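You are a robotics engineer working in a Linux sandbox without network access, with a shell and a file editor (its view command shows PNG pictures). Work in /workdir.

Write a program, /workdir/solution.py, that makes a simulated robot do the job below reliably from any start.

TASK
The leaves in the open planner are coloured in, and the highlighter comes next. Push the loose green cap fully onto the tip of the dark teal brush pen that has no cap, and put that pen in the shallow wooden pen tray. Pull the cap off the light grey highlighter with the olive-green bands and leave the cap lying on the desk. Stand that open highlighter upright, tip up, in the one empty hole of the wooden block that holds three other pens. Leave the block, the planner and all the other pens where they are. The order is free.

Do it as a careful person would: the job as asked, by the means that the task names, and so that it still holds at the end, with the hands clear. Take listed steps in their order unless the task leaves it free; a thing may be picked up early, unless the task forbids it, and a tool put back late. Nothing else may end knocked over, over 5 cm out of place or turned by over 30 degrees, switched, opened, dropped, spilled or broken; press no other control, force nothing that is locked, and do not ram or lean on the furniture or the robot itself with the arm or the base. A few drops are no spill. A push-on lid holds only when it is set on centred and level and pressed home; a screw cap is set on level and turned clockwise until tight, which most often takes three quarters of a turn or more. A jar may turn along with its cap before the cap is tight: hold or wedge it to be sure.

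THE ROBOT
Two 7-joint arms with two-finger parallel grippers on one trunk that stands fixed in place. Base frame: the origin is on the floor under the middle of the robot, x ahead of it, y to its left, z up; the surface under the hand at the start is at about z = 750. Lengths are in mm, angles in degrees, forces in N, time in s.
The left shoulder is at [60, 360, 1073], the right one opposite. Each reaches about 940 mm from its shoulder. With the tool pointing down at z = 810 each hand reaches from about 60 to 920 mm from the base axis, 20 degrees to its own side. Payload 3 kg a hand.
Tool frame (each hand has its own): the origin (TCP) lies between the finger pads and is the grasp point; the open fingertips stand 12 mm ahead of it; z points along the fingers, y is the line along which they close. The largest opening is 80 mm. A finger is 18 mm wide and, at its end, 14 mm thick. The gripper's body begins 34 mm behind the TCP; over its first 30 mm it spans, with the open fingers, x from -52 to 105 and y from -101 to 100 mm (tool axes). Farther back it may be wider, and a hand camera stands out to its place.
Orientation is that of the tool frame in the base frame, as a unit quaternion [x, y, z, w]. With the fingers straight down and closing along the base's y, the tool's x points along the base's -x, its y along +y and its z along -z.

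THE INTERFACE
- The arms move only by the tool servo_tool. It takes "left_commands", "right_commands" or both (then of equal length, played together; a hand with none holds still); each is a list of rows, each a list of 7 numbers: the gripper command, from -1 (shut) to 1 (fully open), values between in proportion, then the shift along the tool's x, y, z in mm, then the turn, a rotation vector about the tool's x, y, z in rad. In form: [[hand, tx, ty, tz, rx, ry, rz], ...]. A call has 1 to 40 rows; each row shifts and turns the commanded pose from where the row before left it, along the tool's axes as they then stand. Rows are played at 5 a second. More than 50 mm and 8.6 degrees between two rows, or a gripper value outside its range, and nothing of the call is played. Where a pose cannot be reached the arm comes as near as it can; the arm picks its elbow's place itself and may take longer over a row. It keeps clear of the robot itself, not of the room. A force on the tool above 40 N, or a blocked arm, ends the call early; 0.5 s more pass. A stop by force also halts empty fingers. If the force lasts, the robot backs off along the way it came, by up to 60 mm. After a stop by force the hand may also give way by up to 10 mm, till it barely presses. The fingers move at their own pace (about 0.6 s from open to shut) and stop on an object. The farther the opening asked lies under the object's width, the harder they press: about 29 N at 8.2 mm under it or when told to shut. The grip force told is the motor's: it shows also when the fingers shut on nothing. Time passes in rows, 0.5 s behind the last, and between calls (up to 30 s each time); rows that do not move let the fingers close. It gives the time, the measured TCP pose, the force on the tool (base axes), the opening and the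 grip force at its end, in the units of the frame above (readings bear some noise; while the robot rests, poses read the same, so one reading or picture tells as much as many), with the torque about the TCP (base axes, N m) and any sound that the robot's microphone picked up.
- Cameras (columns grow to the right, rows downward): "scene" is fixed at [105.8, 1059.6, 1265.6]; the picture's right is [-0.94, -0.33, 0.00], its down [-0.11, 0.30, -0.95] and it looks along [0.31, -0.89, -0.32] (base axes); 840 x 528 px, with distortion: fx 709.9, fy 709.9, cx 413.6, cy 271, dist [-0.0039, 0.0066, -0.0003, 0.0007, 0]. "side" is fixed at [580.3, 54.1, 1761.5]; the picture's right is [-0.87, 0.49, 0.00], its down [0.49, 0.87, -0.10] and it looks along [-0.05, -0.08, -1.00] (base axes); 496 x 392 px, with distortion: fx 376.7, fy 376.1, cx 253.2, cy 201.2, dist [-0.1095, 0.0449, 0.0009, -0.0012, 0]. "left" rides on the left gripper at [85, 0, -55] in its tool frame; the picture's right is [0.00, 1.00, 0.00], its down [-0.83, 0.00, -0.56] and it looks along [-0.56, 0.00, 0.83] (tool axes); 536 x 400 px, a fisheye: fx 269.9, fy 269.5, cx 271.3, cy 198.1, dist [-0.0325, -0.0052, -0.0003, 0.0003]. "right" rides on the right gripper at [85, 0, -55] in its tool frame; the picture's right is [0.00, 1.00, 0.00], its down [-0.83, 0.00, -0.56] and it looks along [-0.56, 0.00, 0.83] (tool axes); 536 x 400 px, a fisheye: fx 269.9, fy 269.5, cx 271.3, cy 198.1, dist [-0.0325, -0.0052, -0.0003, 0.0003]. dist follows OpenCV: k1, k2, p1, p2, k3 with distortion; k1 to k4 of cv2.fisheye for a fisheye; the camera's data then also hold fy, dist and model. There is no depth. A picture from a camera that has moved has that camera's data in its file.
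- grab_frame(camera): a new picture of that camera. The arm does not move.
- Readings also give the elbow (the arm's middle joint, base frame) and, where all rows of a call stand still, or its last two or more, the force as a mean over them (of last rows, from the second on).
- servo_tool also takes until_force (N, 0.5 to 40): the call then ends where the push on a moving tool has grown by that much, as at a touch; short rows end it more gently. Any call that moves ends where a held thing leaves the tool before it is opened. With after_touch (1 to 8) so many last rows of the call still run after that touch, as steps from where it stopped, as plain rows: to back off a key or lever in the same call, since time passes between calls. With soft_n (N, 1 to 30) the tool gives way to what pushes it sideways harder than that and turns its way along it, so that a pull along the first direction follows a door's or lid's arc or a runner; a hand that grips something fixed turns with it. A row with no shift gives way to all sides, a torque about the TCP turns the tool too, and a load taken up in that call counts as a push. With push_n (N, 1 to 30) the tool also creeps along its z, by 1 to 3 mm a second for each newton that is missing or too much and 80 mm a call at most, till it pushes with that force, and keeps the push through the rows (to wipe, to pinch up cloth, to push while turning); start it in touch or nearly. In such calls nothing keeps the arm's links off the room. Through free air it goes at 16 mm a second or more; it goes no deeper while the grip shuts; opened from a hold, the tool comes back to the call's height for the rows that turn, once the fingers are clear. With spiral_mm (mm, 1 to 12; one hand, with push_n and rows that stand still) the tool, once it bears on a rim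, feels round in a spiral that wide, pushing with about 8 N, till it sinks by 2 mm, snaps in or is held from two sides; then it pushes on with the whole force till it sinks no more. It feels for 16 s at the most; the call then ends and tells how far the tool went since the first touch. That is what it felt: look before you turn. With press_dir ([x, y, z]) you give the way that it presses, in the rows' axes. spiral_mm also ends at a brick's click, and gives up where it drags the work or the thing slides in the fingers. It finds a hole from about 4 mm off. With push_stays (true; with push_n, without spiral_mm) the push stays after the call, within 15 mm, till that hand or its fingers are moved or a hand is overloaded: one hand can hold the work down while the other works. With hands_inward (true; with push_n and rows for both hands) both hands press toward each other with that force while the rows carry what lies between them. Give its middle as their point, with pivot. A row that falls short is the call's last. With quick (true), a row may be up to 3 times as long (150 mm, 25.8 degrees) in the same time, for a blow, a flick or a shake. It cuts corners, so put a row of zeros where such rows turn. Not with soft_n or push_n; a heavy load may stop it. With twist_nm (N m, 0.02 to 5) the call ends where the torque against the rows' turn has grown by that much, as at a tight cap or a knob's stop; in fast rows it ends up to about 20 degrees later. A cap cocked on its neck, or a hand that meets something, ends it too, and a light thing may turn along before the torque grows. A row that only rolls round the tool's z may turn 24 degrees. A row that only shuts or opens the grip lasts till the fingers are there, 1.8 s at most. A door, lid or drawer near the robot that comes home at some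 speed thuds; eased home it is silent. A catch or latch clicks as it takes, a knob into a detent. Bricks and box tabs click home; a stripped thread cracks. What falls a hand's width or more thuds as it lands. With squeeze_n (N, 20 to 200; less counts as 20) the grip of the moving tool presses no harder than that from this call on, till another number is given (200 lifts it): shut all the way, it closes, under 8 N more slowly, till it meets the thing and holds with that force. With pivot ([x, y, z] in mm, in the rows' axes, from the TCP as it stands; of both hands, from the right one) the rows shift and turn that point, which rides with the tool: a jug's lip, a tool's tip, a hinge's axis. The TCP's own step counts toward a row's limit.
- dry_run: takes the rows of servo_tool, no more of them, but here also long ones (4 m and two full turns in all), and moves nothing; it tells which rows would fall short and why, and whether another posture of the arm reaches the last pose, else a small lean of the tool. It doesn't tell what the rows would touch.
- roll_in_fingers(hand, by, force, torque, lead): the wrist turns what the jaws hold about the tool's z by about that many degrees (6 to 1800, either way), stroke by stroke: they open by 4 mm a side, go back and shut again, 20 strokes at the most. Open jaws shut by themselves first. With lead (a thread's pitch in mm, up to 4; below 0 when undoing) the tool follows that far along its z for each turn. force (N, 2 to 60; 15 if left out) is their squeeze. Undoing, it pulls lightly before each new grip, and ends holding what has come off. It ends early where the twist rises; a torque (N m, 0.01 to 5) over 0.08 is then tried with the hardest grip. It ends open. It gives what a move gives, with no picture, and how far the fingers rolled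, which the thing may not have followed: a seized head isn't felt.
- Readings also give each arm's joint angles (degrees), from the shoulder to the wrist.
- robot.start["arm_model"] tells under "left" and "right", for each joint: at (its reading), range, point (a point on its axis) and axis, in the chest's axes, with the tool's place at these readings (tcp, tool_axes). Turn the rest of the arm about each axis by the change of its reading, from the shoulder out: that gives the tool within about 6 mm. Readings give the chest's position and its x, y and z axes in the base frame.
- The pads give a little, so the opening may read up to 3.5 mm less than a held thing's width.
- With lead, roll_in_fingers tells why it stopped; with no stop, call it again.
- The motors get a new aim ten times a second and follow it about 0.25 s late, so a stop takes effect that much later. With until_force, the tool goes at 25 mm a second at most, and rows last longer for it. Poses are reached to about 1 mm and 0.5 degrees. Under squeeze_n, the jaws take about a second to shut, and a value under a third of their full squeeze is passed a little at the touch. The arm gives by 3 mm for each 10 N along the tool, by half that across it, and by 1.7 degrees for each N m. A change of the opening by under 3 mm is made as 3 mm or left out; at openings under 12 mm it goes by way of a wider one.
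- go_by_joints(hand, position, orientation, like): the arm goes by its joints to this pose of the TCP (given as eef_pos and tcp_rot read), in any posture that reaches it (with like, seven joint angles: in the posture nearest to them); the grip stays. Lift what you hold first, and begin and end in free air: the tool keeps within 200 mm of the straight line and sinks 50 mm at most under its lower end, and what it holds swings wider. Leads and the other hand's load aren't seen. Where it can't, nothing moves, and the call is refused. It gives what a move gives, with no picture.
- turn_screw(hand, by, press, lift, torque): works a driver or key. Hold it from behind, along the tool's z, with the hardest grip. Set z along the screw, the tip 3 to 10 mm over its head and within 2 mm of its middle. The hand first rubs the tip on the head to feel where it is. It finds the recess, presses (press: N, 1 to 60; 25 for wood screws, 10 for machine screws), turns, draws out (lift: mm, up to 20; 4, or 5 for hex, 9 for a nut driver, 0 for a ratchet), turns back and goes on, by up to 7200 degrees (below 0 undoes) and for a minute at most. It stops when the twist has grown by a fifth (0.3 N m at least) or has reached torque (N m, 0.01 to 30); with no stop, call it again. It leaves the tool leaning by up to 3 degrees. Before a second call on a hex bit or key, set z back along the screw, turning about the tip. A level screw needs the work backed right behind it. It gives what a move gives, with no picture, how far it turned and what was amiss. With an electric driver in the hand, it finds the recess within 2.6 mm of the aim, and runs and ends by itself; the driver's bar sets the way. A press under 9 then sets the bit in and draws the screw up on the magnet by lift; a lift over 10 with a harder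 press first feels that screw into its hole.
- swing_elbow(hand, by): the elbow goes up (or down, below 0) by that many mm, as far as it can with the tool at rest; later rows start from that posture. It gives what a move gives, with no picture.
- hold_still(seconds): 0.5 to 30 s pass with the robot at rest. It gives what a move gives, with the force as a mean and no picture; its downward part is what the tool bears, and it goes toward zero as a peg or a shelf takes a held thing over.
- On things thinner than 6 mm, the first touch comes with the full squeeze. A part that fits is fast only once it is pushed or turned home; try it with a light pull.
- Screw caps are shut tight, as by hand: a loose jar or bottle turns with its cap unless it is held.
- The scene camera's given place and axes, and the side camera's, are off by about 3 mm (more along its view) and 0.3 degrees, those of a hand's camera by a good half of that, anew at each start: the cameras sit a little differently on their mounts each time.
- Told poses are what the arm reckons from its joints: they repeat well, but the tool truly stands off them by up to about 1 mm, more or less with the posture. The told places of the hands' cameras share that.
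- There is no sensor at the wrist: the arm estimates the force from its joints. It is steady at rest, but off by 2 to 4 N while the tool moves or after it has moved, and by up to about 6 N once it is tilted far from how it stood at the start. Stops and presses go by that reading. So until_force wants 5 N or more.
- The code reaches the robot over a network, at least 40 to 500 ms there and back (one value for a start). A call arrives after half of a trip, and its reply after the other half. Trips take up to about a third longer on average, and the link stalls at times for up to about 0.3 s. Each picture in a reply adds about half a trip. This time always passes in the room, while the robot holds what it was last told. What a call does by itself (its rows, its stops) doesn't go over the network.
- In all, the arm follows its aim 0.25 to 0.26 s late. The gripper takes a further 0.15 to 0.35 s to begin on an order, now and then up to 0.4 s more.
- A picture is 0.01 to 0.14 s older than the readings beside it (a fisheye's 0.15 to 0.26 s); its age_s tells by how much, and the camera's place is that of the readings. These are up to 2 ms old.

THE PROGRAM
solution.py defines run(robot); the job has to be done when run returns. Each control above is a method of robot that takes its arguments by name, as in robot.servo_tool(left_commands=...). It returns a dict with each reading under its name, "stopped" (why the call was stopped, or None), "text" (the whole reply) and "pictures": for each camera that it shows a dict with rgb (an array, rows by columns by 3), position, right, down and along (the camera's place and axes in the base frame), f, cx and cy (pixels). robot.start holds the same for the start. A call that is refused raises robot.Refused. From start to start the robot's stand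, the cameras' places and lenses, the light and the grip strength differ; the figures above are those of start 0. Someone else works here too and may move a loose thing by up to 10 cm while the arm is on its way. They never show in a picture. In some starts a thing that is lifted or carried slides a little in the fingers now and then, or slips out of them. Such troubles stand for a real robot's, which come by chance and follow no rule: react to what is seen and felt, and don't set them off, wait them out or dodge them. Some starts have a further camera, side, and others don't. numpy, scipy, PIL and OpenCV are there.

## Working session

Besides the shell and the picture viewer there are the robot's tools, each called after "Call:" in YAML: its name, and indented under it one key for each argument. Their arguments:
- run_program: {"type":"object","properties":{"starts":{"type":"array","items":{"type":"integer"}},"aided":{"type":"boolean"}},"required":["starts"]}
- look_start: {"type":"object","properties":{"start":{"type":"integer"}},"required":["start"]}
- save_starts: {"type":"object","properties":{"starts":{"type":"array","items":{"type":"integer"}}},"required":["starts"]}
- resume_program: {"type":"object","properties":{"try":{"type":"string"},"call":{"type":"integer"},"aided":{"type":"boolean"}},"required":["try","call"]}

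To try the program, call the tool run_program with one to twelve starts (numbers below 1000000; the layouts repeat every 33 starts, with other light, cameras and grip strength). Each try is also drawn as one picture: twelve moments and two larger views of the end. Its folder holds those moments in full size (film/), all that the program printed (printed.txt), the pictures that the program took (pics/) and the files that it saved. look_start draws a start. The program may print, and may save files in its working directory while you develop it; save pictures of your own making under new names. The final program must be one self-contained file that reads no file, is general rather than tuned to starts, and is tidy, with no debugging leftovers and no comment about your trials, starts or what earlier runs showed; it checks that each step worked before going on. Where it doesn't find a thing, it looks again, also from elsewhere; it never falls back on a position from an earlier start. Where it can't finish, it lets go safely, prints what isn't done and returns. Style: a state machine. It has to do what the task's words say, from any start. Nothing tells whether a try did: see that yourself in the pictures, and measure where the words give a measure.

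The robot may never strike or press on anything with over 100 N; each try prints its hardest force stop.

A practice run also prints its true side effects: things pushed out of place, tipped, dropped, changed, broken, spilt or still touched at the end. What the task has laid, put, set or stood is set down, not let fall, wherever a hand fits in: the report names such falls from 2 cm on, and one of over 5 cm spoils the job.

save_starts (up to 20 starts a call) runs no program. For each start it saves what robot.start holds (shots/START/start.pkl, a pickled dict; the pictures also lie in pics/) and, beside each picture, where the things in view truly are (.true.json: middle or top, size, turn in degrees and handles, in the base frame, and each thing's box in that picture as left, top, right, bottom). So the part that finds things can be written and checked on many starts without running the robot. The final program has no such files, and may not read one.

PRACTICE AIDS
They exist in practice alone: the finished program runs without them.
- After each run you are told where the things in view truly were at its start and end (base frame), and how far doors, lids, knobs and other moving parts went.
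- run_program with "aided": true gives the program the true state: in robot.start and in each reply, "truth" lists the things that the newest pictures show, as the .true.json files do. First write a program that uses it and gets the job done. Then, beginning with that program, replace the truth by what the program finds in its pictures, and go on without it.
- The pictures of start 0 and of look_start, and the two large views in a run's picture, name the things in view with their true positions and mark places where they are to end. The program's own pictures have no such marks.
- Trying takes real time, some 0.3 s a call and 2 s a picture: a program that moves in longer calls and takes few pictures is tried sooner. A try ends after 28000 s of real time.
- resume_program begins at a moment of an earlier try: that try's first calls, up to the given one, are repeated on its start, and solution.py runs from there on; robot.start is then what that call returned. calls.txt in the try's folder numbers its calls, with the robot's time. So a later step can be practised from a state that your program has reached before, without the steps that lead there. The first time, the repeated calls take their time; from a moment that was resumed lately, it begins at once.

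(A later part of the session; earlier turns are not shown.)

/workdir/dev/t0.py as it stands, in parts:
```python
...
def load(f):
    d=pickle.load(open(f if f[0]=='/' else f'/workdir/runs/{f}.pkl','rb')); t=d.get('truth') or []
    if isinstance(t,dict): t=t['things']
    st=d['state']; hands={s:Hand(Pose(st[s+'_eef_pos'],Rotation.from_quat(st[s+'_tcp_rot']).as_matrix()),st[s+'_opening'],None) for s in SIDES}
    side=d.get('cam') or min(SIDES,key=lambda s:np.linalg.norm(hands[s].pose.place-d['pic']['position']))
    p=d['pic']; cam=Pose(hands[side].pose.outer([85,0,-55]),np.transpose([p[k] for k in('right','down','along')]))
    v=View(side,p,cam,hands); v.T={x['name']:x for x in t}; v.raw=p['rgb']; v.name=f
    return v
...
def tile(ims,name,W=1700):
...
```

Call:
run_program:
  starts: [11,12,13,14,15,16,18,33]
  aided: true

```text
start 11: the program ran to its end; ended at 17 s after 14 calls; force stops 0; side effects: none; picture: runs/012_start11/film.png
truly, at the start (base frame, mm): sage brush pen middle [768.0, -104.0, 767.0], turned 13.0 degrees; pen tray top [450.0, -150.0, 755.0], turned -90.0 degrees; olive highlighter middle [418.0, 100.0, 756.0], turned -90.0 degrees; marker stand's hole top [520.0, 256.0, 754.0], turned 90.0 degrees; sepia fineliner cap middle [521.0, 204.0, 872.0], turned 180.0 degrees; blush highlighter cap middle [521.0, 230.0, 872.0], turned 180.0 degrees; black fineliner cap middle [521.0, 178.0, 872.0], turned 180.0 degrees; blush highlighter middle [520.0, 230.0, 816.0], turned 180.0 degrees; sepia fineliner middle [520.0, 204.0, 816.0], turned 180.0 degrees; black fineliner middle [520.0, 178.0, 816.0], turned 180.0 degrees; marker stand middle [520.0, 217.0, 779.0], turned 90.0 degrees; brick pen cap middle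 [520.0, -167.0, 761.0], turned -90.0 degrees; mist pen cap middle [522.0, -147.0, 761.0], turned -90.0 degrees; sand pen cap middle [485.0, 330.0, 756.0], turned 90.0 degrees; rose brush pen middle [717.0, -217.0, 755.0], turned 154.0 degrees; cocoa pen cap middle [521.0, -126.0, 761.0], turned -90.0 degrees
truly, at the end (base frame, mm): sage brush pen middle [768.0, -104.0, 767.0], turned 13.0 degrees; pen tray top [450.0, -150.0, 755.0], turned -90.0 degrees; olive highlighter middle [418.0, 100.0, 756.0], turned -90.0 degrees; marker stand's hole top [520.0, 256.0, 754.0], turned 90.0 degrees; blush highlighter cap middle [521.0, 230.0, 872.0], turned 180.0 degrees; sepia fineliner cap middle [521.0, 204.0, 872.0], turned 180.0 degrees; black fineliner cap middle [521.0, 178.0, 872.0], turned 180.0 degrees; blush highlighter middle [520.0, 230.0, 816.0], turned 180.0 degrees; rose brush pen middle [717.0, -217.0, 755.0], turned 154.0 degrees; sepia fineliner middle [520.0, 204.0, 816.0], turned 180.0 degrees; brick pen cap middle [520.0, -167.0, 761.0], turned -90.0 degrees; mist pen cap middle [522.0, -147.0, 761.0], turned -90.0 degrees; rose pen cap middle [751.0, -149.0, 756.0], turned 154.0 degrees; cocoa pen cap middle [521.0, -126.0, 761.0], turned -90.0 degrees; black fineliner middle [520.0, 178.0, 816.0], turned 180.0 degrees; sky pen cap middle [520.0, -106.0, 761.0], turned -90.0 degrees
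truly, parts that move: binder clip lever turns from 0 (shut) to 67 (open) degrees: 32.9 at the start, 32.9 to 32.9 on the way, 32.9 at the end; planner cover turns from 0 (shut) to 180 (open) degrees: 177.9 at the start, 177.9 to 177.9 on the way, 177.9 at the end; binder clip lever turns from 0 (shut) to 68 (open) degrees: 31.4 at the start, 31.4 to 31.4 on the way, 31.4 at the end; binder clip lever turns from 0 (shut) to 68 (open) degrees: 31.4 at the start, 31.4 to 31.4 on the way, 31.4 at the end
9 112   6  77  17]
 mv 1.8 r [ 540. -170. 1000.] err [-0.4 -0.2 -0.1] 0.3 F [0.8, 2.4, 2.3] o 80.0 q [ 11  11   9 113   6  77  17]
 mv 5.5 l [720. 150. 970.] err [-0.3  1.3  0.7] 0.5 F [0.8, -0.3, -0.1] o 80.0 q [12 39  6 75  0 78 18]
 mv 5.5 r [ 720. -150.  970.] err [ 0.5 -0.6  0.1] 0.5 F [-0.5, 2.7, 2.7] o 80.0 q [12 39  6 75 -1 78 18]
 mv 9.9 l [550. 330. 950.] err [0.9 0.3 0.6] 0.5 F [0.9, 0.0, 0.9] o 80.0 q [  2   1   1 138   0  42   4]
 mv 9.9 r [ 770. -130.  930.] err [0.  0.8 1.2] 0.3 F [-1.6, 0.9, 1.8] o 80.0 q [23 45 -7 73  5 63 88]
 mv 13.3 l [520. 250. 970.] err [0.1 0.5 0.1] 0.4 F [1.7, 1.3, -1.0] o 80.0 q [  7   0   6 133   3  57  11]
 mv 13.3 r [ 650. -210.  930.] err [-0.3 -0.8 -0.6] 0.3 F [-0.4, 1.9, 3.9] o 80.0 q [ 26  20 -12 114   6  46 101]
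 mv 16.3 l [ 540.  330. 1000.] err [-0.3 -0.2  0.2] 0.5 F [-0.8, -2.0, -0.6] o 80.0 q [  2  -6   1 137   0  50   4]
 mv 16.3 r [ 640. -190.  960.] err [0.4 0.4 0. ] 0.3 F [2.1, -0.8, 1.7] o 80.0 q [ 16  16  -4 116  32  48  80]

start 12: the program ran to its end; ended at 11 s after 14 calls; force stops 0; side effects: none; picture: runs/012_start12/film.png
truly, at the start (base frame, mm): sage brush pen middle [818.0, -104.0, 767.0], turned 13.0 degrees; pen tray top [500.0, -150.0, 755.0], turned -90.0 degrees; olive highlighter middle [468.0, 100.0, 756.0], turned -90.0 degrees; marker stand's hole top [570.0, 256.0, 754.0], turned 90.0 degrees; blush highlighter cap middle [571.0, 230.0, 872.0], turned 180.0 degrees; sepia fineliner cap middle [571.0, 204.0, 872.0], turned 180.0 degrees; black fineliner cap middle [571.0, 178.0, 872.0], turned 180.0 degrees; blush highlighter middle [570.0, 230.0, 816.0], turned 180.0 degrees; sepia fineliner middle [570.0, 204.0, 816.0], turned 180.0 degrees; black fineliner middle [570.0, 178.0, 816.0], turned 180.0 degrees; marker stand middle [570.0, 217.0, 779.0], turned 90.0 degrees; sand brush pen middle [611.0, 330.0, 755.0], turned 90.0 degrees; brick pen cap middle [570.0, -167.0, 761.0], turned -90.0 degrees; binder clip lever middle [751.0, 181.0, 765.0], turned to 32.9 degrees (shut 0.0, open 67.0); brick brush pen middle [494.0, -167.0, 760.0], turned -90.0 degrees; mist pen cap middle [572.0, -147.0, 761.0], turned -90.0 degrees
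truly, at the end (base frame, mm): sage brush pen middle [818.0, -104.0, 767.0], turned 13.0 degrees; pen tray top [500.0, -150.0, 755.0], turned -90.0 degrees; olive highlighter middle [468.0, 100.0, 756.0], turned -90.0 degrees; marker stand's hole top [570.0, 256.0, 754.0], turned 90.0 degrees; blush highlighter cap middle [571.0, 230.0, 872.0], turned 180.0 degrees; sepia fineliner cap middle [571.0, 204.0, 872.0], turned 180.0 degrees; black fineliner cap middle [571.0, 178.0, 872.0], turned 180.0 degrees; brick pen cap middle [570.0, -167.0, 761.0], turned -90.0 degrees; mist pen cap middle [572.0, -147.0, 761.0], turned -90.0 degrees; blush highlighter middle [570.0, 230.0, 816.0], turned 180.0 degrees; cocoa pen cap middle [571.0, -126.0, 761.0], turned -90.0 degrees; sky pen cap middle [570.0, -106.0, 761.0], turned -90.0 degrees; sepia fineliner middle [570.0, 204.0, 816.0], turned 180.0 degrees; plum pen cap middle [572.0, -85.0, 761.0], turned -90.0 degrees; rose brush pen middle [767.0, -217.0, 755.0], turned 154.0 degrees; sand pen cap middle [535.0, 330.0, 756.0], turned 90.0 degrees
truly, parts that move: binder clip lever turns from 0 (shut) to 67 (open) degrees: 32.9 at the start, 32.9 to 32.9 on the way, 32.9 at the end; planner cover turns from 0 (shut) to 180 (open) degrees: 177.9 at the start, 177.9 to 177.9 on the way, 177.9 at the end; binder clip lever turns from 0 (shut) to 68 (open) degrees: 31.4 at the start, 31.4 to 31.4 on the way, 31.4 at the end
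6  77  17]
 mv 1.6 r [ 540. -170. 1000.] err [-0.3  0.2 -0.2] 0.2 F [0.9, 1.3, -1.4] o 79.9 q [ 11  11   8 113   6  77  17]
 mv 3.9 l [720. 150. 970.] err [-0.1  0.7 -1.3] 0.5 F [-1.4, 0.5, -1.6] o 79.9 q [13 39  6 74  0 79 18]
 mv 3.9 r [ 720. -150.  970.] err [-0.2  0.   0.1] 0.1 F [0.3, 1.4, -0.9] o 79.9 q [12 39  6 75  0 78 18]
 mv 7.0 l [600. 330. 950.] err [-1.  -0.5  0.1] 0.4 F [0.7, -3.3, -2.7] o 79.9 q [  2   8   1 128   0  44   4]
 mv 7.0 r [ 770. -130.  930.] err [0.1 0.7 0.6] 0.2 F [0.5, 0.3, -0.1] o 79.9 q [23 45 -7 73  6 63 88]
 mv 8.9 l [570. 250. 970.] err [ 0.1 -0.2 -0.2] 0.2 F [-0.1, -0.4, -0.9] o 79.9 q [  7   8   5 123   2  59  11]
 mv 8.9 r [ 700. -210.  930.] err [ 0.8 -0.5  0. ] 0.3 F [0.4, 1.3, 0.2] o 79.9 q [ 24  28 -12 101   7  51  99]
 mv 10.7 l [ 540.  330. 1000.] err [0.  0.6 0.1] 0.3 F [-0.5, -0.7, -0.8] o 79.9 q [  3  -6   1 137   0  49   3]
 mv 10.7 r [ 640. -190.  960.] err [-0.5 -0.5  0.3] 0.2 F [0.7, 0.8, -0.5] o 79.9 q [ 16  16  -4 117  31  47  80]

start 13: the program ran to its end; ended at 14 s after 14 calls; force stops 0; side effects: none; picture: runs/012_start13/film.png
truly, at the start (base frame, mm): sage brush pen middle [768.0, -154.0, 767.0], turned 13.0 degrees; pen tray top [450.0, -200.0, 755.0], turned -90.0 degrees; olive highlighter middle [418.0, 50.0, 756.0], turned -90.0 degrees; marker stand's hole top [520.0, 206.0, 754.0], turned 90.0 degrees; blush highlighter cap middle [521.0, 180.0, 872.0], turned -180.0 degrees; sepia fineliner cap middle [521.0, 154.0, 872.0], turned -180.0 degrees; black fineliner cap middle [521.0, 128.0, 872.0], turned -180.0 degrees; blush highlighter middle [520.0, 180.0, 816.0], turned -180.0 degrees; sepia fineliner middle [520.0, 154.0, 816.0], turned -180.0 degrees; black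 fineliner middle [520.0, 128.0, 816.0], turned -180.0 degrees; marker stand middle [520.0, 167.0, 779.0], turned 90.0 degrees; sand pen cap middle [485.0, 280.0, 756.0], turned 90.0 degrees; sand brush pen middle [561.0, 280.0, 755.0], turned 90.0 degrees; ochre pen cap middle [485.0, 330.0, 756.0], turned 90.0 degrees; ochre brush pen middle [561.0, 330.0, 755.0], turned 90.0 degrees; binder clip lever middle [701.0, 131.0, 765.0], turned to 32.9 degrees (shut 0.0, open 67.0)
truly, at the end (base frame, mm): sage brush pen middle [768.0, -154.0, 767.0], turned 13.0 degrees; pen tray top [450.0, -200.0, 755.0], turned -90.0 degrees; olive highlighter middle [418.0, 50.0, 756.0], turned -90.0 degrees; marker stand's hole top [520.0, 206.0, 754.0], turned 90.0 degrees; blush highlighter cap middle [521.0, 180.0, 872.0], turned -180.0 degrees; sepia fineliner cap middle [521.0, 154.0, 872.0], turned -180.0 degrees; mist pen cap middle [522.0, -197.0, 761.0], turned -90.0 degrees; cocoa pen cap middle [521.0, -176.0, 761.0], turned -90.0 degrees; rose pen cap middle [751.0, -199.0, 756.0], turned 154.0 degrees; brick pen cap middle [520.0, -217.0, 761.0], turned -90.0 degrees; sky pen cap middle [520.0, -156.0, 761.0], turned -90.0 degrees; rose brush pen middle [717.0, -267.0, 755.0], turned 154.0 degrees; plum pen cap middle [522.0, -135.0, 761.0], turned -90.0 degrees; black fineliner cap middle [521.0, 128.0, 872.0], turned -180.0 degrees; coral pen cap middle [521.0, -115.0, 761.0], turned -90.0 degrees; blush highlighter middle [520.0, 180.0, 816.0], turned -180.0 degrees
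truly, parts that move: binder clip lever turns from 0 (shut) to 67 (open) degrees: 32.9 at the start, 32.9 to 32.9 on the way, 32.9 at the end; binder clip lever turns from 0 (shut) to 67 (open) degrees: 32.9 at the start, 32.9 to 32.9 on the way, 32.9 at the end; binder clip lever turns from 0 (shut) to 68 (open) degrees: 31.4 at the start, 31.4 to 31.4 on the way, 31.4 at the end; planner cover turns from 0 (shut) to 180 (open) degrees: 177.9 at the start, 177.9 to 177.9 on the way, 177.9 at the end; binder clip lever turns from 0 (shut) to 68 (open) degrees: 31.4 at the start, 31.4 to 31.4 on the way, 31.4 at the end
 77  17]
 mv 1.9 r [ 540. -170. 1000.] err [ 0.   0.5 -0.4] 0.2 F [-0.8, 1.5, 1.7] o 80.0 q [ 11  11   8 113   6  77  18]
 mv 4.7 l [720. 150. 970.] err [-0.4  0.  -0.5] 0.2 F [0.2, 0.8, 1.7] o 80.0 q [14 39  4 75  1 78 17]
 mv 4.7 r [ 720. -150.  970.] err [ 0.2 -0.2 -0.5] 0.2 F [-0.2, -0.3, -0.5] o 80.0 q [12 39  6 74  0 78 18]
 mv 8.3 l [550. 280. 950.] err [-0.2  0.  -0.4] 0.5 F [0.2, 0.1, 1.0] o 80.0 q [  8   1   2 137   0  42   9]
 mv 8.3 r [ 770. -180.  930.] err [0.2 0.7 1.6] 0.6 F [-0.2, -0.2, 0.0] o 80.0 q [20 41 -8 79  6 60 84]
 mv 11.0 l [520. 200. 970.] err [ 0.4 -0.8  0.8] 0.3 F [-0.4, 0.3, 1.3] o 80.0 q [ 12   2   6 130   3  58  16]
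 mv 11.0 r [ 650. -260.  930.] err [-0.5 -0.9  0.6] 0.4 F [0.6, 0.5, -0.6] o 80.0 q [ 22  19 -13 116   6  46  95]
 mv 13.4 l [ 540.  330. 1000.] err [ 0.5  0.4 -0.6] 0.4 F [-0.5, 0.1, 1.9] o 80.0 q [  5  -6  -1 137   0  49   4]
 mv 13.4 r [ 640. -190.  960.] err [ 0.8  0.6 -0.4] 0.1 F [0.5, -0.7, -0.4] o 80.0 q [ 16  16  -5 116  32  48  80]

start 14: the program ran to its end; ended at 15 s after 14 calls; force stops 0; side effects: none; picture: runs/012_start14/film.png
truly, at the start (base frame, mm): sage brush pen middle [768.0, -104.0, 767.0], turned 13.0 degrees; pen tray top [450.0, -150.0, 755.0], turned -90.0 degrees; olive highlighter middle [418.0, 100.0, 756.0], turned -90.0 degrees; marker stand's hole top [520.0, 256.0, 754.0], turned 90.0 degrees; sepia fineliner cap middle [521.0, 204.0, 872.0], turned 180.0 degrees; blush highlighter cap middle [521.0, 230.0, 872.0], turned 180.0 degrees; black fineliner cap middle [521.0, 178.0, 872.0], turned 180.0 degrees; brick pen cap middle [520.0, -167.0, 761.0], turned -90.0 degrees; mist pen cap middle [522.0, -147.0, 761.0], turned -90.0 degrees; sepia fineliner middle [520.0, 204.0, 816.0], turned 180.0 degrees; blush highlighter middle [520.0, 230.0, 816.0], turned 180.0 degrees; black fineliner middle [520.0, 178.0, 816.0], turned 180.0 degrees; cocoa pen cap middle [521.0, -126.0, 761.0], turned -90.0 degrees; brick brush pen middle [444.0, -167.0, 760.0], turned -90.0 degrees; mist brush pen middle [446.0, -147.0, 760.0], turned -90.0 degrees; pen tray middle [450.0, -150.0, 758.0], turned -90.0 degrees
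truly, at the end (base frame, mm): sage brush pen middle [768.0, -104.0, 767.0], turned 13.0 degrees; pen tray top [450.0, -150.0, 755.0], turned -90.0 degrees; olive highlighter middle [418.0, 100.0, 756.0], turned -90.0 degrees; marker stand's hole top [520.0, 256.0, 754.0], turned 90.0 degrees; blush highlighter cap middle [521.0, 230.0, 872.0], turned 180.0 degrees; sepia fineliner cap middle [521.0, 204.0, 872.0], turned 180.0 degrees; black fineliner cap middle [521.0, 178.0, 872.0], turned 180.0 degrees; blush highlighter middle [520.0, 230.0, 816.0], turned 180.0 degrees; rose brush pen middle [717.0, -217.0, 755.0], turned 154.0 degrees; sepia fineliner middle [520.0, 204.0, 816.0], turned 180.0 degrees; brick pen cap middle [520.0, -167.0, 761.0], turned -90.0 degrees; mist pen cap middle [522.0, -147.0, 761.0], turned -90.0 degrees; rose pen cap middle [751.0, -149.0, 756.0], turned 154.0 degrees; cocoa pen cap middle [521.0, -126.0, 761.0], turned -90.0 degrees; black fineliner middle [520.0, 178.0, 816.0], turned 180.0 degrees; sky pen cap middle [520.0, -106.0, 761.0], turned -90.0 degrees
truly, parts that move: binder clip lever turns from 0 (shut) to 67 (open) degrees: 32.9 at the start, 32.9 to 32.9 on the way, 32.9 at the end; planner cover turns from 0 (shut) to 180 (open) degrees: 177.9 at the start, 177.9 to 177.9 on the way, 177.9 at the end; binder clip lever turns from 0 (shut) to 68 (open) degrees: 31.4 at the start, 31.4 to 31.4 on the way, 31.4 at the end; binder clip lever turns from 0 (shut) to 68 (open) degrees: 31.4 at the start, 31.4 to 31.4 on the way, 31.4 at the end
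 6  77  17]
 mv 1.7 r [ 540. -170. 1000.] err [-0.2  0.3  0.7] 0.2 F [0.4, 2.1, 1.5] o 79.9 q [ 12  11   7 112   6  77  17]
 mv 4.9 l [720. 150. 970.] err [ 0.   0.2 -0.3] 0.2 F [0.5, 0.9, 0.6] o 79.9 q [13 39  6 74  0 78 17]
 mv 4.9 r [ 720. -150.  970.] err [-0.1  0.2 -0.2] 0.4 F [-1.2, 0.3, 1.8] o 79.9 q [13 39  5 75  1 78 17]
 mv 8.9 l [550. 330. 950.] err [ 0.2 -0.3  0. ] 0.5 F [0.4, -0.1, 0.5] o 79.9 q [  3   0   1 138   0  42   4]
 mv 8.9 r [ 770. -130.  930.] err [0.2 0.3 0.4] 0.4 F [0.0, -0.8, 0.3] o 79.9 q [24 45 -9 73  6 63 88]
 mv 11.8 l [520. 250. 970.] err [-0.7  0.   0. ] 0.5 F [0.6, -0.4, 0.8] o 79.9 q [  8   0   5 133   3  57  11]
 mv 11.8 r [ 650. -210.  930.] err [ 0.1 -0.7  0.2] 0.2 F [-1.1, -0.5, 0.4] o 79.9 q [ 27  20 -14 114   7  47 100]
 mv 14.4 l [ 540.  330. 1000.] err [-0.5  0.8  0.6] 0.3 F [1.0, 0.4, -0.5] o 79.9 q [  3  -6   0 137   0  49   4]
 mv 14.4 r [ 640. -190.  960.] err [-0.1  0.4  0.2] 0.1 F [-0.7, 1.1, 0.8] o 79.9 q [ 18  16  -6 117  32  48  80]

start 15: the program ran to its end; ended at 16 s after 14 calls; force stops 0; side effects: none; picture: runs/012_start15/film.png
truly, at the start (base frame, mm): sage brush pen middle [768.0, -154.0, 767.0], turned 13.0 degrees; pen tray top [450.0, -200.0, 755.0], turned -90.0 degrees; olive highlighter middle [418.0, 50.0, 756.0], turned -90.0 degrees; marker stand's hole top [520.0, 206.0, 754.0], turned 90.0 degrees; blush highlighter cap middle [521.0, 180.0, 872.0], turned -180.0 degrees; sepia fineliner cap middle [521.0, 154.0, 872.0], turned -180.0 degrees; black fineliner cap middle [521.0, 128.0, 872.0], turned -180.0 degrees; binder clip lever middle [701.0, 131.0, 765.0], turned to 32.9 degrees (shut 0.0, open 67.0); blush highlighter middle [520.0, 180.0, 816.0],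 turned -180.0 degrees; sepia fineliner middle [520.0, 154.0, 816.0], turned -180.0 degrees; black fineliner middle [520.0, 128.0, 816.0], turned -180.0 degrees; wire binder clip middle [698.0, 142.0, 752.0], turned 107.0 degrees; marker stand middle [520.0, 167.0, 779.0], turned 90.0 degrees; left calendar page middle [727.0, 66.0, 762.0], its own corners [[609.0, 96.0, 764.0], [653.0, -34.0, 759.0], [847.0, 35.0, 759.0], [799.0, 164.0, 764.0]], 100% lying open; planner cover middle [726.0, 68.0, 757.0], turned to 177.9 degrees (shut 0.0, open 180.0); sand brush pen middle [561.0, 280.0, 755.0], turned 90.0 degrees
truly, at the end (base frame, mm): sage brush pen middle [768.0, -154.0, 767.0], turned 13.0 degrees; pen tray top [450.0, -200.0, 755.0], turned -90.0 degrees; olive highlighter middle [418.0, 50.0, 756.0], turned -90.0 degrees; marker stand's hole top [520.0, 206.0, 754.0], turned 90.0 degrees; blush highlighter cap middle [521.0, 180.0, 872.0], turned -180.0 degrees; sepia fineliner cap middle [521.0, 154.0, 872.0], turned -180.0 degrees; mist pen cap middle [522.0, -197.0, 761.0], turned -90.0 degrees; cocoa pen cap middle [521.0, -176.0, 761.0], turned -90.0 degrees; rose pen cap middle [751.0, -199.0, 756.0], turned 154.0 degrees; brick pen cap middle [520.0, -217.0, 761.0], turned -90.0 degrees; rose brush pen middle [717.0, -267.0, 755.0], turned 154.0 degrees; sky pen cap middle [520.0, -156.0, 761.0], turned -90.0 degrees; plum pen cap middle [522.0, -135.0, 761.0], turned -90.0 degrees; black fineliner cap middle [521.0, 128.0, 872.0], turned -180.0 degrees; coral pen cap middle [521.0, -115.0, 761.0], turned -90.0 degrees; blush highlighter middle [520.0, 180.0, 816.0], turned -180.0 degrees
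truly, parts that move: binder clip lever turns from 0 (shut) to 67 (open) degrees: 32.9 at the start, 32.9 to 32.9 on the way, 32.9 at the end; planner cover turns from 0 (shut) to 180 (open) degrees: 177.9 at the start, 177.9 to 177.9 on the way, 177.9 at the end; binder clip lever turns from 0 (shut) to 67 (open) degrees: 32.9 at the start, 32.9 to 32.9 on the way, 32.9 at the end; binder clip lever turns from 0 (shut) to 68 (open) degrees: 31.4 at the start, 31.4 to 31.4 on the way, 31.4 at the end; binder clip lever turns from 0 (shut) to 68 (open) degrees: 31.4 at the start, 31.4 to 31.4 on the way, 31.4 at the end
  6  77  17]
 mv 1.7 r [ 540. -170. 1000.] err [0.4 0.1 0.8] 0.2 F [-0.1, 0.3, 1.6] o 80.0 q [ 12  11   8 112   6  78  17]
 mv 5.0 l [720. 150. 970.] err [ 0.6 -0.7 -1.2] 0.7 F [0.9, 1.3, -2.0] o 80.0 q [14 40  4 73  1 79 17]
 mv 5.0 r [ 720. -150.  970.] err [-0.4  0.5 -0.3] 0.2 F [-0.1, 0.4, 1.6] o 80.0 q [13 39  6 75  0 78 17]
 mv 8.9 l [550. 280. 950.] err [ 0.3  1.3 -1. ] 0.7 F [1.4, -1.0, -0.4] o 80.0 q [  8   1   1 137   0  41   9]
 mv 8.9 r [ 770. -180.  930.] err [0.  0.2 0.6] 0.3 F [0.6, 0.2, 1.2] o 80.0 q [21 41 -8 79  6 60 84]
 mv 12.0 l [520. 200. 970.] err [ 0.  -0.8  0.3] 0.3 F [1.0, 0.5, -1.6] o 80.0 q [ 13   2   6 130   3  58  16]
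 mv 12.0 r [ 650. -260.  930.] err [ 0.  -1.1  0.6] 0.1 F [-0.7, 0.7, -0.2] o 80.0 q [ 23  19 -14 116   6  46  96]
 mv 14.9 l [ 540.  330. 1000.] err [-0.4  0.1 -0.4] 0.1 F [-0.5, 0.8, -1.9] o 80.0 q [  5  -6  -2 137   0  49   4]
 mv 14.9 r [ 640. -190.  960.] err [ 0.5  0.6 -0.3] 0.2 F [1.4, 1.2, 2.0] o 80.0 q [ 17  16  -5 116  32  48  80]

start 16: the program ran to its end; ended at 11 s after 14 calls; force stops 0; side effects: none; picture: runs/012_start16/film.png
truly, at the start (base frame, mm): sage brush pen middle [768.0, -104.0, 767.0], turned 13.0 degrees; pen tray top [450.0, -150.0, 755.0], turned -90.0 degrees; olive highlighter middle [418.0, 100.0, 756.0], turned -90.0 degrees; marker stand's hole top [520.0, 256.0, 754.0], turned 90.0 degrees; sepia fineliner cap middle [521.0, 204.0, 872.0], turned 180.0 degrees; black fineliner cap middle [521.0, 178.0, 872.0], turned 180.0 degrees; blush highlighter cap middle [521.0, 230.0, 872.0], turned 180.0 degrees; sepia fineliner middle [520.0, 204.0, 816.0], turned 180.0 degrees; black fineliner middle [520.0, 178.0, 816.0], turned 180.0 degrees; blush highlighter middle [520.0, 230.0, 816.0], turned 180.0 degrees; marker stand middle [520.0, 217.0, 779.0], turned 90.0 degrees; brick pen cap middle [520.0, -167.0, 761.0], turned -90.0 degrees; mist pen cap middle [522.0, -147.0, 761.0], turned -90.0 degrees; sand pen cap middle [485.0, 330.0, 756.0], turned 90.0 degrees; cocoa pen cap middle [521.0, -126.0, 761.0], turned -90.0 degrees; olive highlighter cap middle [362.0, 101.0, 756.0], turned -90.0 degrees
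truly, at the end (base frame, mm): sage brush pen middle [768.0, -104.0, 767.0], turned 13.0 degrees; pen tray top [450.0, -150.0, 755.0], turned -90.0 degrees; olive highlighter middle [418.0, 100.0, 756.0], turned -90.0 degrees; marker stand's hole top [520.0, 256.0, 754.0], turned 90.0 degrees; blush highlighter cap middle [521.0, 230.0, 872.0], turned 180.0 degrees; sepia fineliner cap middle [521.0, 204.0, 872.0], turned 180.0 degrees; black fineliner cap middle [521.0, 178.0, 872.0], turned 180.0 degrees; blush highlighter middle [520.0, 230.0, 816.0], turned 180.0 degrees; rose brush pen middle [717.0, -217.0, 755.0], turned 154.0 degrees; sepia fineliner middle [520.0, 204.0, 816.0], turned 180.0 degrees; brick pen cap middle [520.0, -167.0, 761.0], turned -90.0 degrees; mist pen cap middle [522.0, -147.0, 761.0], turned -90.0 degrees; rose pen cap middle [751.0, -149.0, 756.0], turned 154.0 degrees; cocoa pen cap middle [521.0, -126.0, 761.0], turned -90.0 degrees; black fineliner middle [520.0, 178.0, 816.0], turned 180.0 degrees; sky pen cap middle [520.0, -106.0, 761.0], turned -90.0 degrees
truly, parts that move: binder clip lever turns from 0 (shut) to 67 (open) degrees: 32.9 at the start, 32.9 to 32.9 on the way, 32.9 at the end; planner cover turns from 0 (shut) to 180 (open) degrees: 177.9 at the start, 177.9 to 177.9 on the way, 177.9 at the end; binder clip lever turns from 0 (shut) to 68 (open) degrees: 31.4 at the start, 31.4 to 31.4 on the way, 31.4 at the end; binder clip lever turns from 0 (shut) to 68 (open) degrees: 31.4 at the start, 31.4 to 31.4 on the way, 31.4 at the end
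77  17]
 mv 1.8 r [ 540. -170. 1000.] err [-0.2 -0.2 -0.4] 0.1 F [0.5, 1.0, -0.5] o 80.1 q [ 10  11  10 113   6  77  17]
 mv 4.1 l [720. 150. 970.] err [0.7 0.3 0.9] 0.4 F [-1.0, -0.6, -0.8] o 80.1 q [13 39  6 75  0 78 18]
 mv 4.1 r [ 720. -150.  970.] err [-0.2 -0.1 -0.3] 0.4 F [0.2, -0.7, -0.1] o 80.1 q [12 39  7 74 -1 78 18]
 mv 7.2 l [550. 330. 950.] err [-0.4 -0.2 -0.9] 0.2 F [-1.2, -1.6, -0.5] o 80.1 q [  3   0   1 138   0  42   4]
 mv 7.2 r [ 770. -130.  930.] err [0.  0.5 0.6] 0.5 F [-0.4, -0.6, -0.2] o 80.1 q [22 44 -6 74  5 62 88]
 mv 9.2 l [520. 250. 970.] err [ 0.2 -0.2  0.1] 0.2 F [-1.4, 0.3, -1.2] o 80.1 q [  7   0   5 133   3  57  11]
 mv 9.2 r [ 650. -210.  930.] err [-0.1 -0.4  0.7] 0.2 F [1.5, 0.8, -0.1] o 80.1 q [ 25  20 -11 113   5  47 101]
 mv 10.9 l [ 540.  330. 1000.] err [0.2 0.3 0.6] 0.1 F [-1.7, -1.0, -1.3] o 80.1 q [  3  -6   1 137   0  49   3]
 mv 10.9 r [ 640. -190.  960.] err [ 0.4 -0.4  0.6] 0.1 F [0.7, -0.1, -1.7] o 80.1 q [ 16  16  -4 117  32  47  80]

start 18: the program ran to its end; ended at 11 s after 14 calls; force stops 0; side effects: none; picture: runs/012_start18/film.png
truly, at the start (base frame, mm): sage brush pen middle [768.0, -104.0, 767.0], turned 13.0 degrees; pen tray top [450.0, -150.0, 755.0], turned -90.0 degrees; olive highlighter middle [418.0, 100.0, 756.0], turned -90.0 degrees; marker stand's hole top [520.0, 256.0, 754.0], turned 90.0 degrees; blush highlighter cap middle [521.0, 230.0, 872.0], turned 180.0 degrees; sepia fineliner cap middle [521.0, 204.0, 872.0], turned 180.0 degrees; black fineliner cap middle [521.0, 178.0, 872.0], turned 180.0 degrees; blush highlighter middle [520.0, 230.0, 816.0], turned 180.0 degrees; sepia fineliner middle [520.0, 204.0, 816.0], turned 180.0 degrees; black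 fineliner middle [520.0, 178.0, 816.0], turned 180.0 degrees; marker stand middle [520.0, 217.0, 779.0], turned 90.0 degrees; sand brush pen middle [561.0, 330.0, 755.0], turned 90.0 degrees; sand pen cap middle [485.0, 330.0, 756.0], turned 90.0 degrees; ochre brush pen middle [561.0, 380.0, 755.0], turned 90.0 degrees; ochre pen cap middle [485.0, 380.0, 756.0], turned 90.0 degrees; binder clip lever middle [701.0, 181.0, 765.0], turned to 32.9 degrees (shut 0.0, open 67.0)
truly, at the end (base frame, mm): sage brush pen middle [768.0, -104.0, 767.0], turned 13.0 degrees; pen tray top [450.0, -150.0, 755.0], turned -90.0 degrees; olive highlighter middle [418.0, 100.0, 756.0], turned -90.0 degrees; marker stand's hole top [520.0, 256.0, 754.0], turned 90.0 degrees; blush highlighter cap middle [521.0, 230.0, 872.0], turned 180.0 degrees; sepia fineliner cap middle [521.0, 204.0, 872.0], turned 180.0 degrees; black fineliner cap middle [521.0, 178.0, 872.0], turned 180.0 degrees; blush highlighter middle [520.0, 230.0, 816.0], turned 180.0 degrees; rose brush pen middle [717.0, -217.0, 755.0], turned 154.0 degrees; sepia fineliner middle [520.0, 204.0, 816.0], turned 180.0 degrees; brick pen cap middle [520.0, -167.0, 761.0], turned -90.0 degrees; mist pen cap middle [522.0, -147.0, 761.0], turned -90.0 degrees; rose pen cap middle [751.0, -149.0, 756.0], turned 154.0 degrees; cocoa pen cap middle [521.0, -126.0, 761.0], turned -90.0 degrees; black fineliner middle [520.0, 178.0, 816.0], turned 180.0 degrees; sky pen cap middle [520.0, -106.0, 761.0], turned -90.0 degrees
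truly, parts that move: binder clip lever turns from 0 (shut) to 67 (open) degrees: 32.9 at the start, 32.9 to 32.9 on the way, 32.9 at the end; binder clip lever turns from 0 (shut) to 67 (open) degrees: 32.9 at the start, 32.9 to 32.9 on the way, 32.9 at the end; planner cover turns from 0 (shut) to 180 (open) degrees: 177.9 at the start, 177.9 to 177.9 on the way, 177.9 at the end; binder clip lever turns from 0 (shut) to 68 (open) degrees: 31.4 at the start, 31.4 to 31.4 on the way, 31.4 at the end; binder clip lever turns from 0 (shut) to 68 (open) degrees: 31.4 at the start, 31.4 to 31.4 on the way, 31.4 at the end
 6  77  17]
 mv 1.8 r [ 540. -170. 1000.] err [-0.6 -0.2 -0.3] 0.4 F [-1.7, 0.2, 2.2] o 80.1 q [ 11  11   8 113   6  77  17]
 mv 3.9 l [720. 150. 970.] err [ 0.6 -1.2  0.1] 0.1 F [-1.3, 0.6, 0.3] o 80.1 q [13 39  6 74  0 78 18]
 mv 3.9 r [ 720. -150.  970.] err [ 0.5 -0.8 -1.1] 0.2 F [-0.9, 3.2, 1.0] o 80.1 q [12 39  6 74  0 78 18]
 mv 7.0 l [550. 330. 950.] err [-0.1  1.2 -0.3] 0.4 F [0.2, 1.0, 0.4] o 80.1 q [  3   0   1 138   0  42   3]
 mv 7.0 r [ 770. -130.  930.] err [-0.3  0.5  0.8] 0.1 F [-1.0, -1.6, 1.9] o 80.1 q [23 45 -8 73  6 63 88]
 mv 9.1 l [520. 250. 970.] err [ 0.4 -0.8  0.6] 0.2 F [0.7, 1.2, -0.2] o 80.1 q [  8   0   5 132   2  57  11]
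 mv 9.1 r [ 650. -210.  930.] err [-0.8 -1.  -0.5] 0.3 F [1.0, 0.8, 1.5] o 80.1 q [ 26  20 -12 114   6  46 100]
 mv 10.7 l [ 540.  330. 1000.] err [ 0.1  0.3 -0.3] 0.3 F [-0.2, -1.5, -1.1] o 80.1 q [  3  -6   0 137   0  49   3]
 mv 10.7 r [ 640. -190.  960.] err [1.3 1.4 0.9] 0.2 F [1.6, -0.9, 3.1] o 80.1 q [ 17  16  -5 116  32  48  81]

start 33: the program ran to its end; ended at 11 s after 14 calls; force stops 0; side effects: none; picture: runs/012_start33/film.png
truly, at the start (base frame, mm): sage brush pen middle [818.0, -104.0, 767.0], turned 13.0 degrees; pen tray top [500.0, -150.0, 755.0], turned -90.0 degrees; olive highlighter middle [468.0, 100.0, 756.0], turned -90.0 degrees; marker stand's hole top [570.0, 256.0, 754.0], turned 90.0 degrees; blush highlighter cap middle [571.0, 230.0, 872.0], turned 180.0 degrees; sepia fineliner cap middle [571.0, 204.0, 872.0], turned 180.0 degrees; black fineliner cap middle [571.0, 178.0, 872.0], turned 180.0 degrees; blush highlighter middle [570.0, 230.0, 816.0], turned 180.0 degrees; sepia fineliner middle [570.0, 204.0, 816.0], turned 180.0 degrees; black fineliner middle [570.0, 178.0, 816.0], turned 180.0 degrees; marker stand middle [570.0, 217.0, 779.0], turned 90.0 degrees; brick pen cap middle [570.0, -167.0, 761.0], turned -90.0 degrees; sand pen cap middle [535.0, 330.0, 756.0], turned 90.0 degrees; brick brush pen middle [494.0, -167.0, 760.0], turned -90.0 degrees; mist pen cap middle [572.0, -147.0, 761.0], turned -90.0 degrees; mist brush pen middle [496.0, -147.0, 760.0], turned -90.0 degrees
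truly, at the end (base frame, mm): sage brush pen middle [818.0, -104.0, 767.0], turned 13.0 degrees; pen tray top [500.0, -150.0, 755.0], turned -90.0 degrees; olive highlighter middle [468.0, 100.0, 756.0], turned -90.0 degrees; marker stand's hole top [570.0, 256.0, 754.0], turned 90.0 degrees; blush highlighter cap middle [571.0, 230.0, 872.0], turned 180.0 degrees; sepia fineliner cap middle [571.0, 204.0, 872.0], turned 180.0 degrees; black fineliner cap middle [571.0, 178.0, 872.0], turned 180.0 degrees; brick pen cap middle [570.0, -167.0, 761.0], turned -90.0 degrees; mist pen cap middle [572.0, -147.0, 761.0], turned -90.0 degrees; blush highlighter middle [570.0, 230.0, 816.0], turned 180.0 degrees; cocoa pen cap middle [571.0, -126.0, 761.0], turned -90.0 degrees; sky pen cap middle [570.0, -106.0, 761.0], turned -90.0 degrees; sepia fineliner middle [570.0, 204.0, 816.0], turned 180.0 degrees; plum pen cap middle [572.0, -85.0, 761.0], turned -90.0 degrees; rose brush pen middle [767.0, -217.0, 755.0], turned 154.0 degrees; sand pen cap middle [535.0, 330.0, 756.0], turned 90.0 degrees
truly, parts that move: binder clip lever turns from 0 (shut) to 67 (open) degrees: 32.9 at the start, 32.9 to 32.9 on the way, 32.9 at the end; planner cover turns from 0 (shut) to 180 (open) degrees: 177.9 at the start, 177.9 to 177.9 on the way, 177.9 at the end; binder clip lever turns from 0 (shut) to 68 (open) degrees: 31.4 at the start, 31.4 to 31.4 on the way, 31.4 at the end
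  77  18]
 mv 1.4 r [ 540. -170. 1000.] err [-0.1  0.6 -0.5] 0.1 F [-1.6, -2.4, 1.9] o 80.0 q [ 13  11   6 113   6  77  17]
 mv 3.8 l [720. 150. 970.] err [0.3 0.3 0. ] 0.3 F [-1.0, -0.3, 0.8] o 80.0 q [12 39  7 74 -1 78 17]
 mv 3.8 r [ 720. -150.  970.] err [-0.7 -0.1  0. ] 0.2 F [-1.6, -0.8, 0.8] o 80.0 q [14 39  4 75  1 78 17]
 mv 7.0 l [600. 330. 950.] err [-0.8 -0.8  0. ] 0.3 F [0.2, -0.7, -0.7] o 80.0 q [  1   8   2 128   0  44   4]
 mv 7.0 r [ 770. -130.  930.] err [0.7 0.6 0.8] 0.3 F [-2.1, -0.2, 1.0] o 80.0 q [24 45 -9 73  7 63 88]
 mv 9.1 l [570. 250. 970.] err [-0.1 -0.3  0.2] 0.2 F [0.4, 1.4, 1.1] o 80.0 q [  6   8   6 123   1  59  11]
 mv 9.1 r [ 700. -210.  930.] err [-0.2 -0.3  0.2] 0.2 F [-0.1, -1.2, 0.4] o 80.0 q [ 25  28 -14 102   8  51  98]
 mv 11.0 l [ 540.  330. 1000.] err [ 0.   0.2 -0.5] 0.4 F [0.5, -0.8, 0.7] o 80.0 q [  2  -6   2 137   0  49   3]
 mv 11.0 r [ 640. -190.  960.] err [ 0.3  0.2 -0.4] 0.2 F [-1.2, -1.2, 0.4] o 80.0 q [ 17  16  -5 116  32  48  80]
```

```bash
cd /workdir && python3 -c "
import pickle
d=pickle.load(open('shots/0/start.pkl','rb'))
print(d['arm_model']['left']['range'],d['arm_model']['right']['range'])" && cat > dev/q1.py <<'E'
from t0 import *
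ims=[]
for f in ('s1L','s1R','s2L','s2R','c_other','c_pen','c_block','c_rose','c_spot'):
    v=load(f'012_start12/{f}'); ims.append(np.ascontiguousarray(v.raw[:,:,::-1]))
tile(ims,'a')
E
cd dev && python3 q1.py
```

```text
[[-164.0, 164.0], [-99.0, 99.0], [-164.0, 164.0], [6.0, 174.0], [-164.0, 164.0], [-33.0, 179.0], [-209.0, 119.0]] [[-164.0, 164.0], [-99.0, 99.0], [-164.0, 164.0], [6.0, 174.0], [-164.0, 164.0], [-33.0, 179.0], [-209.0, 119.0]]
```

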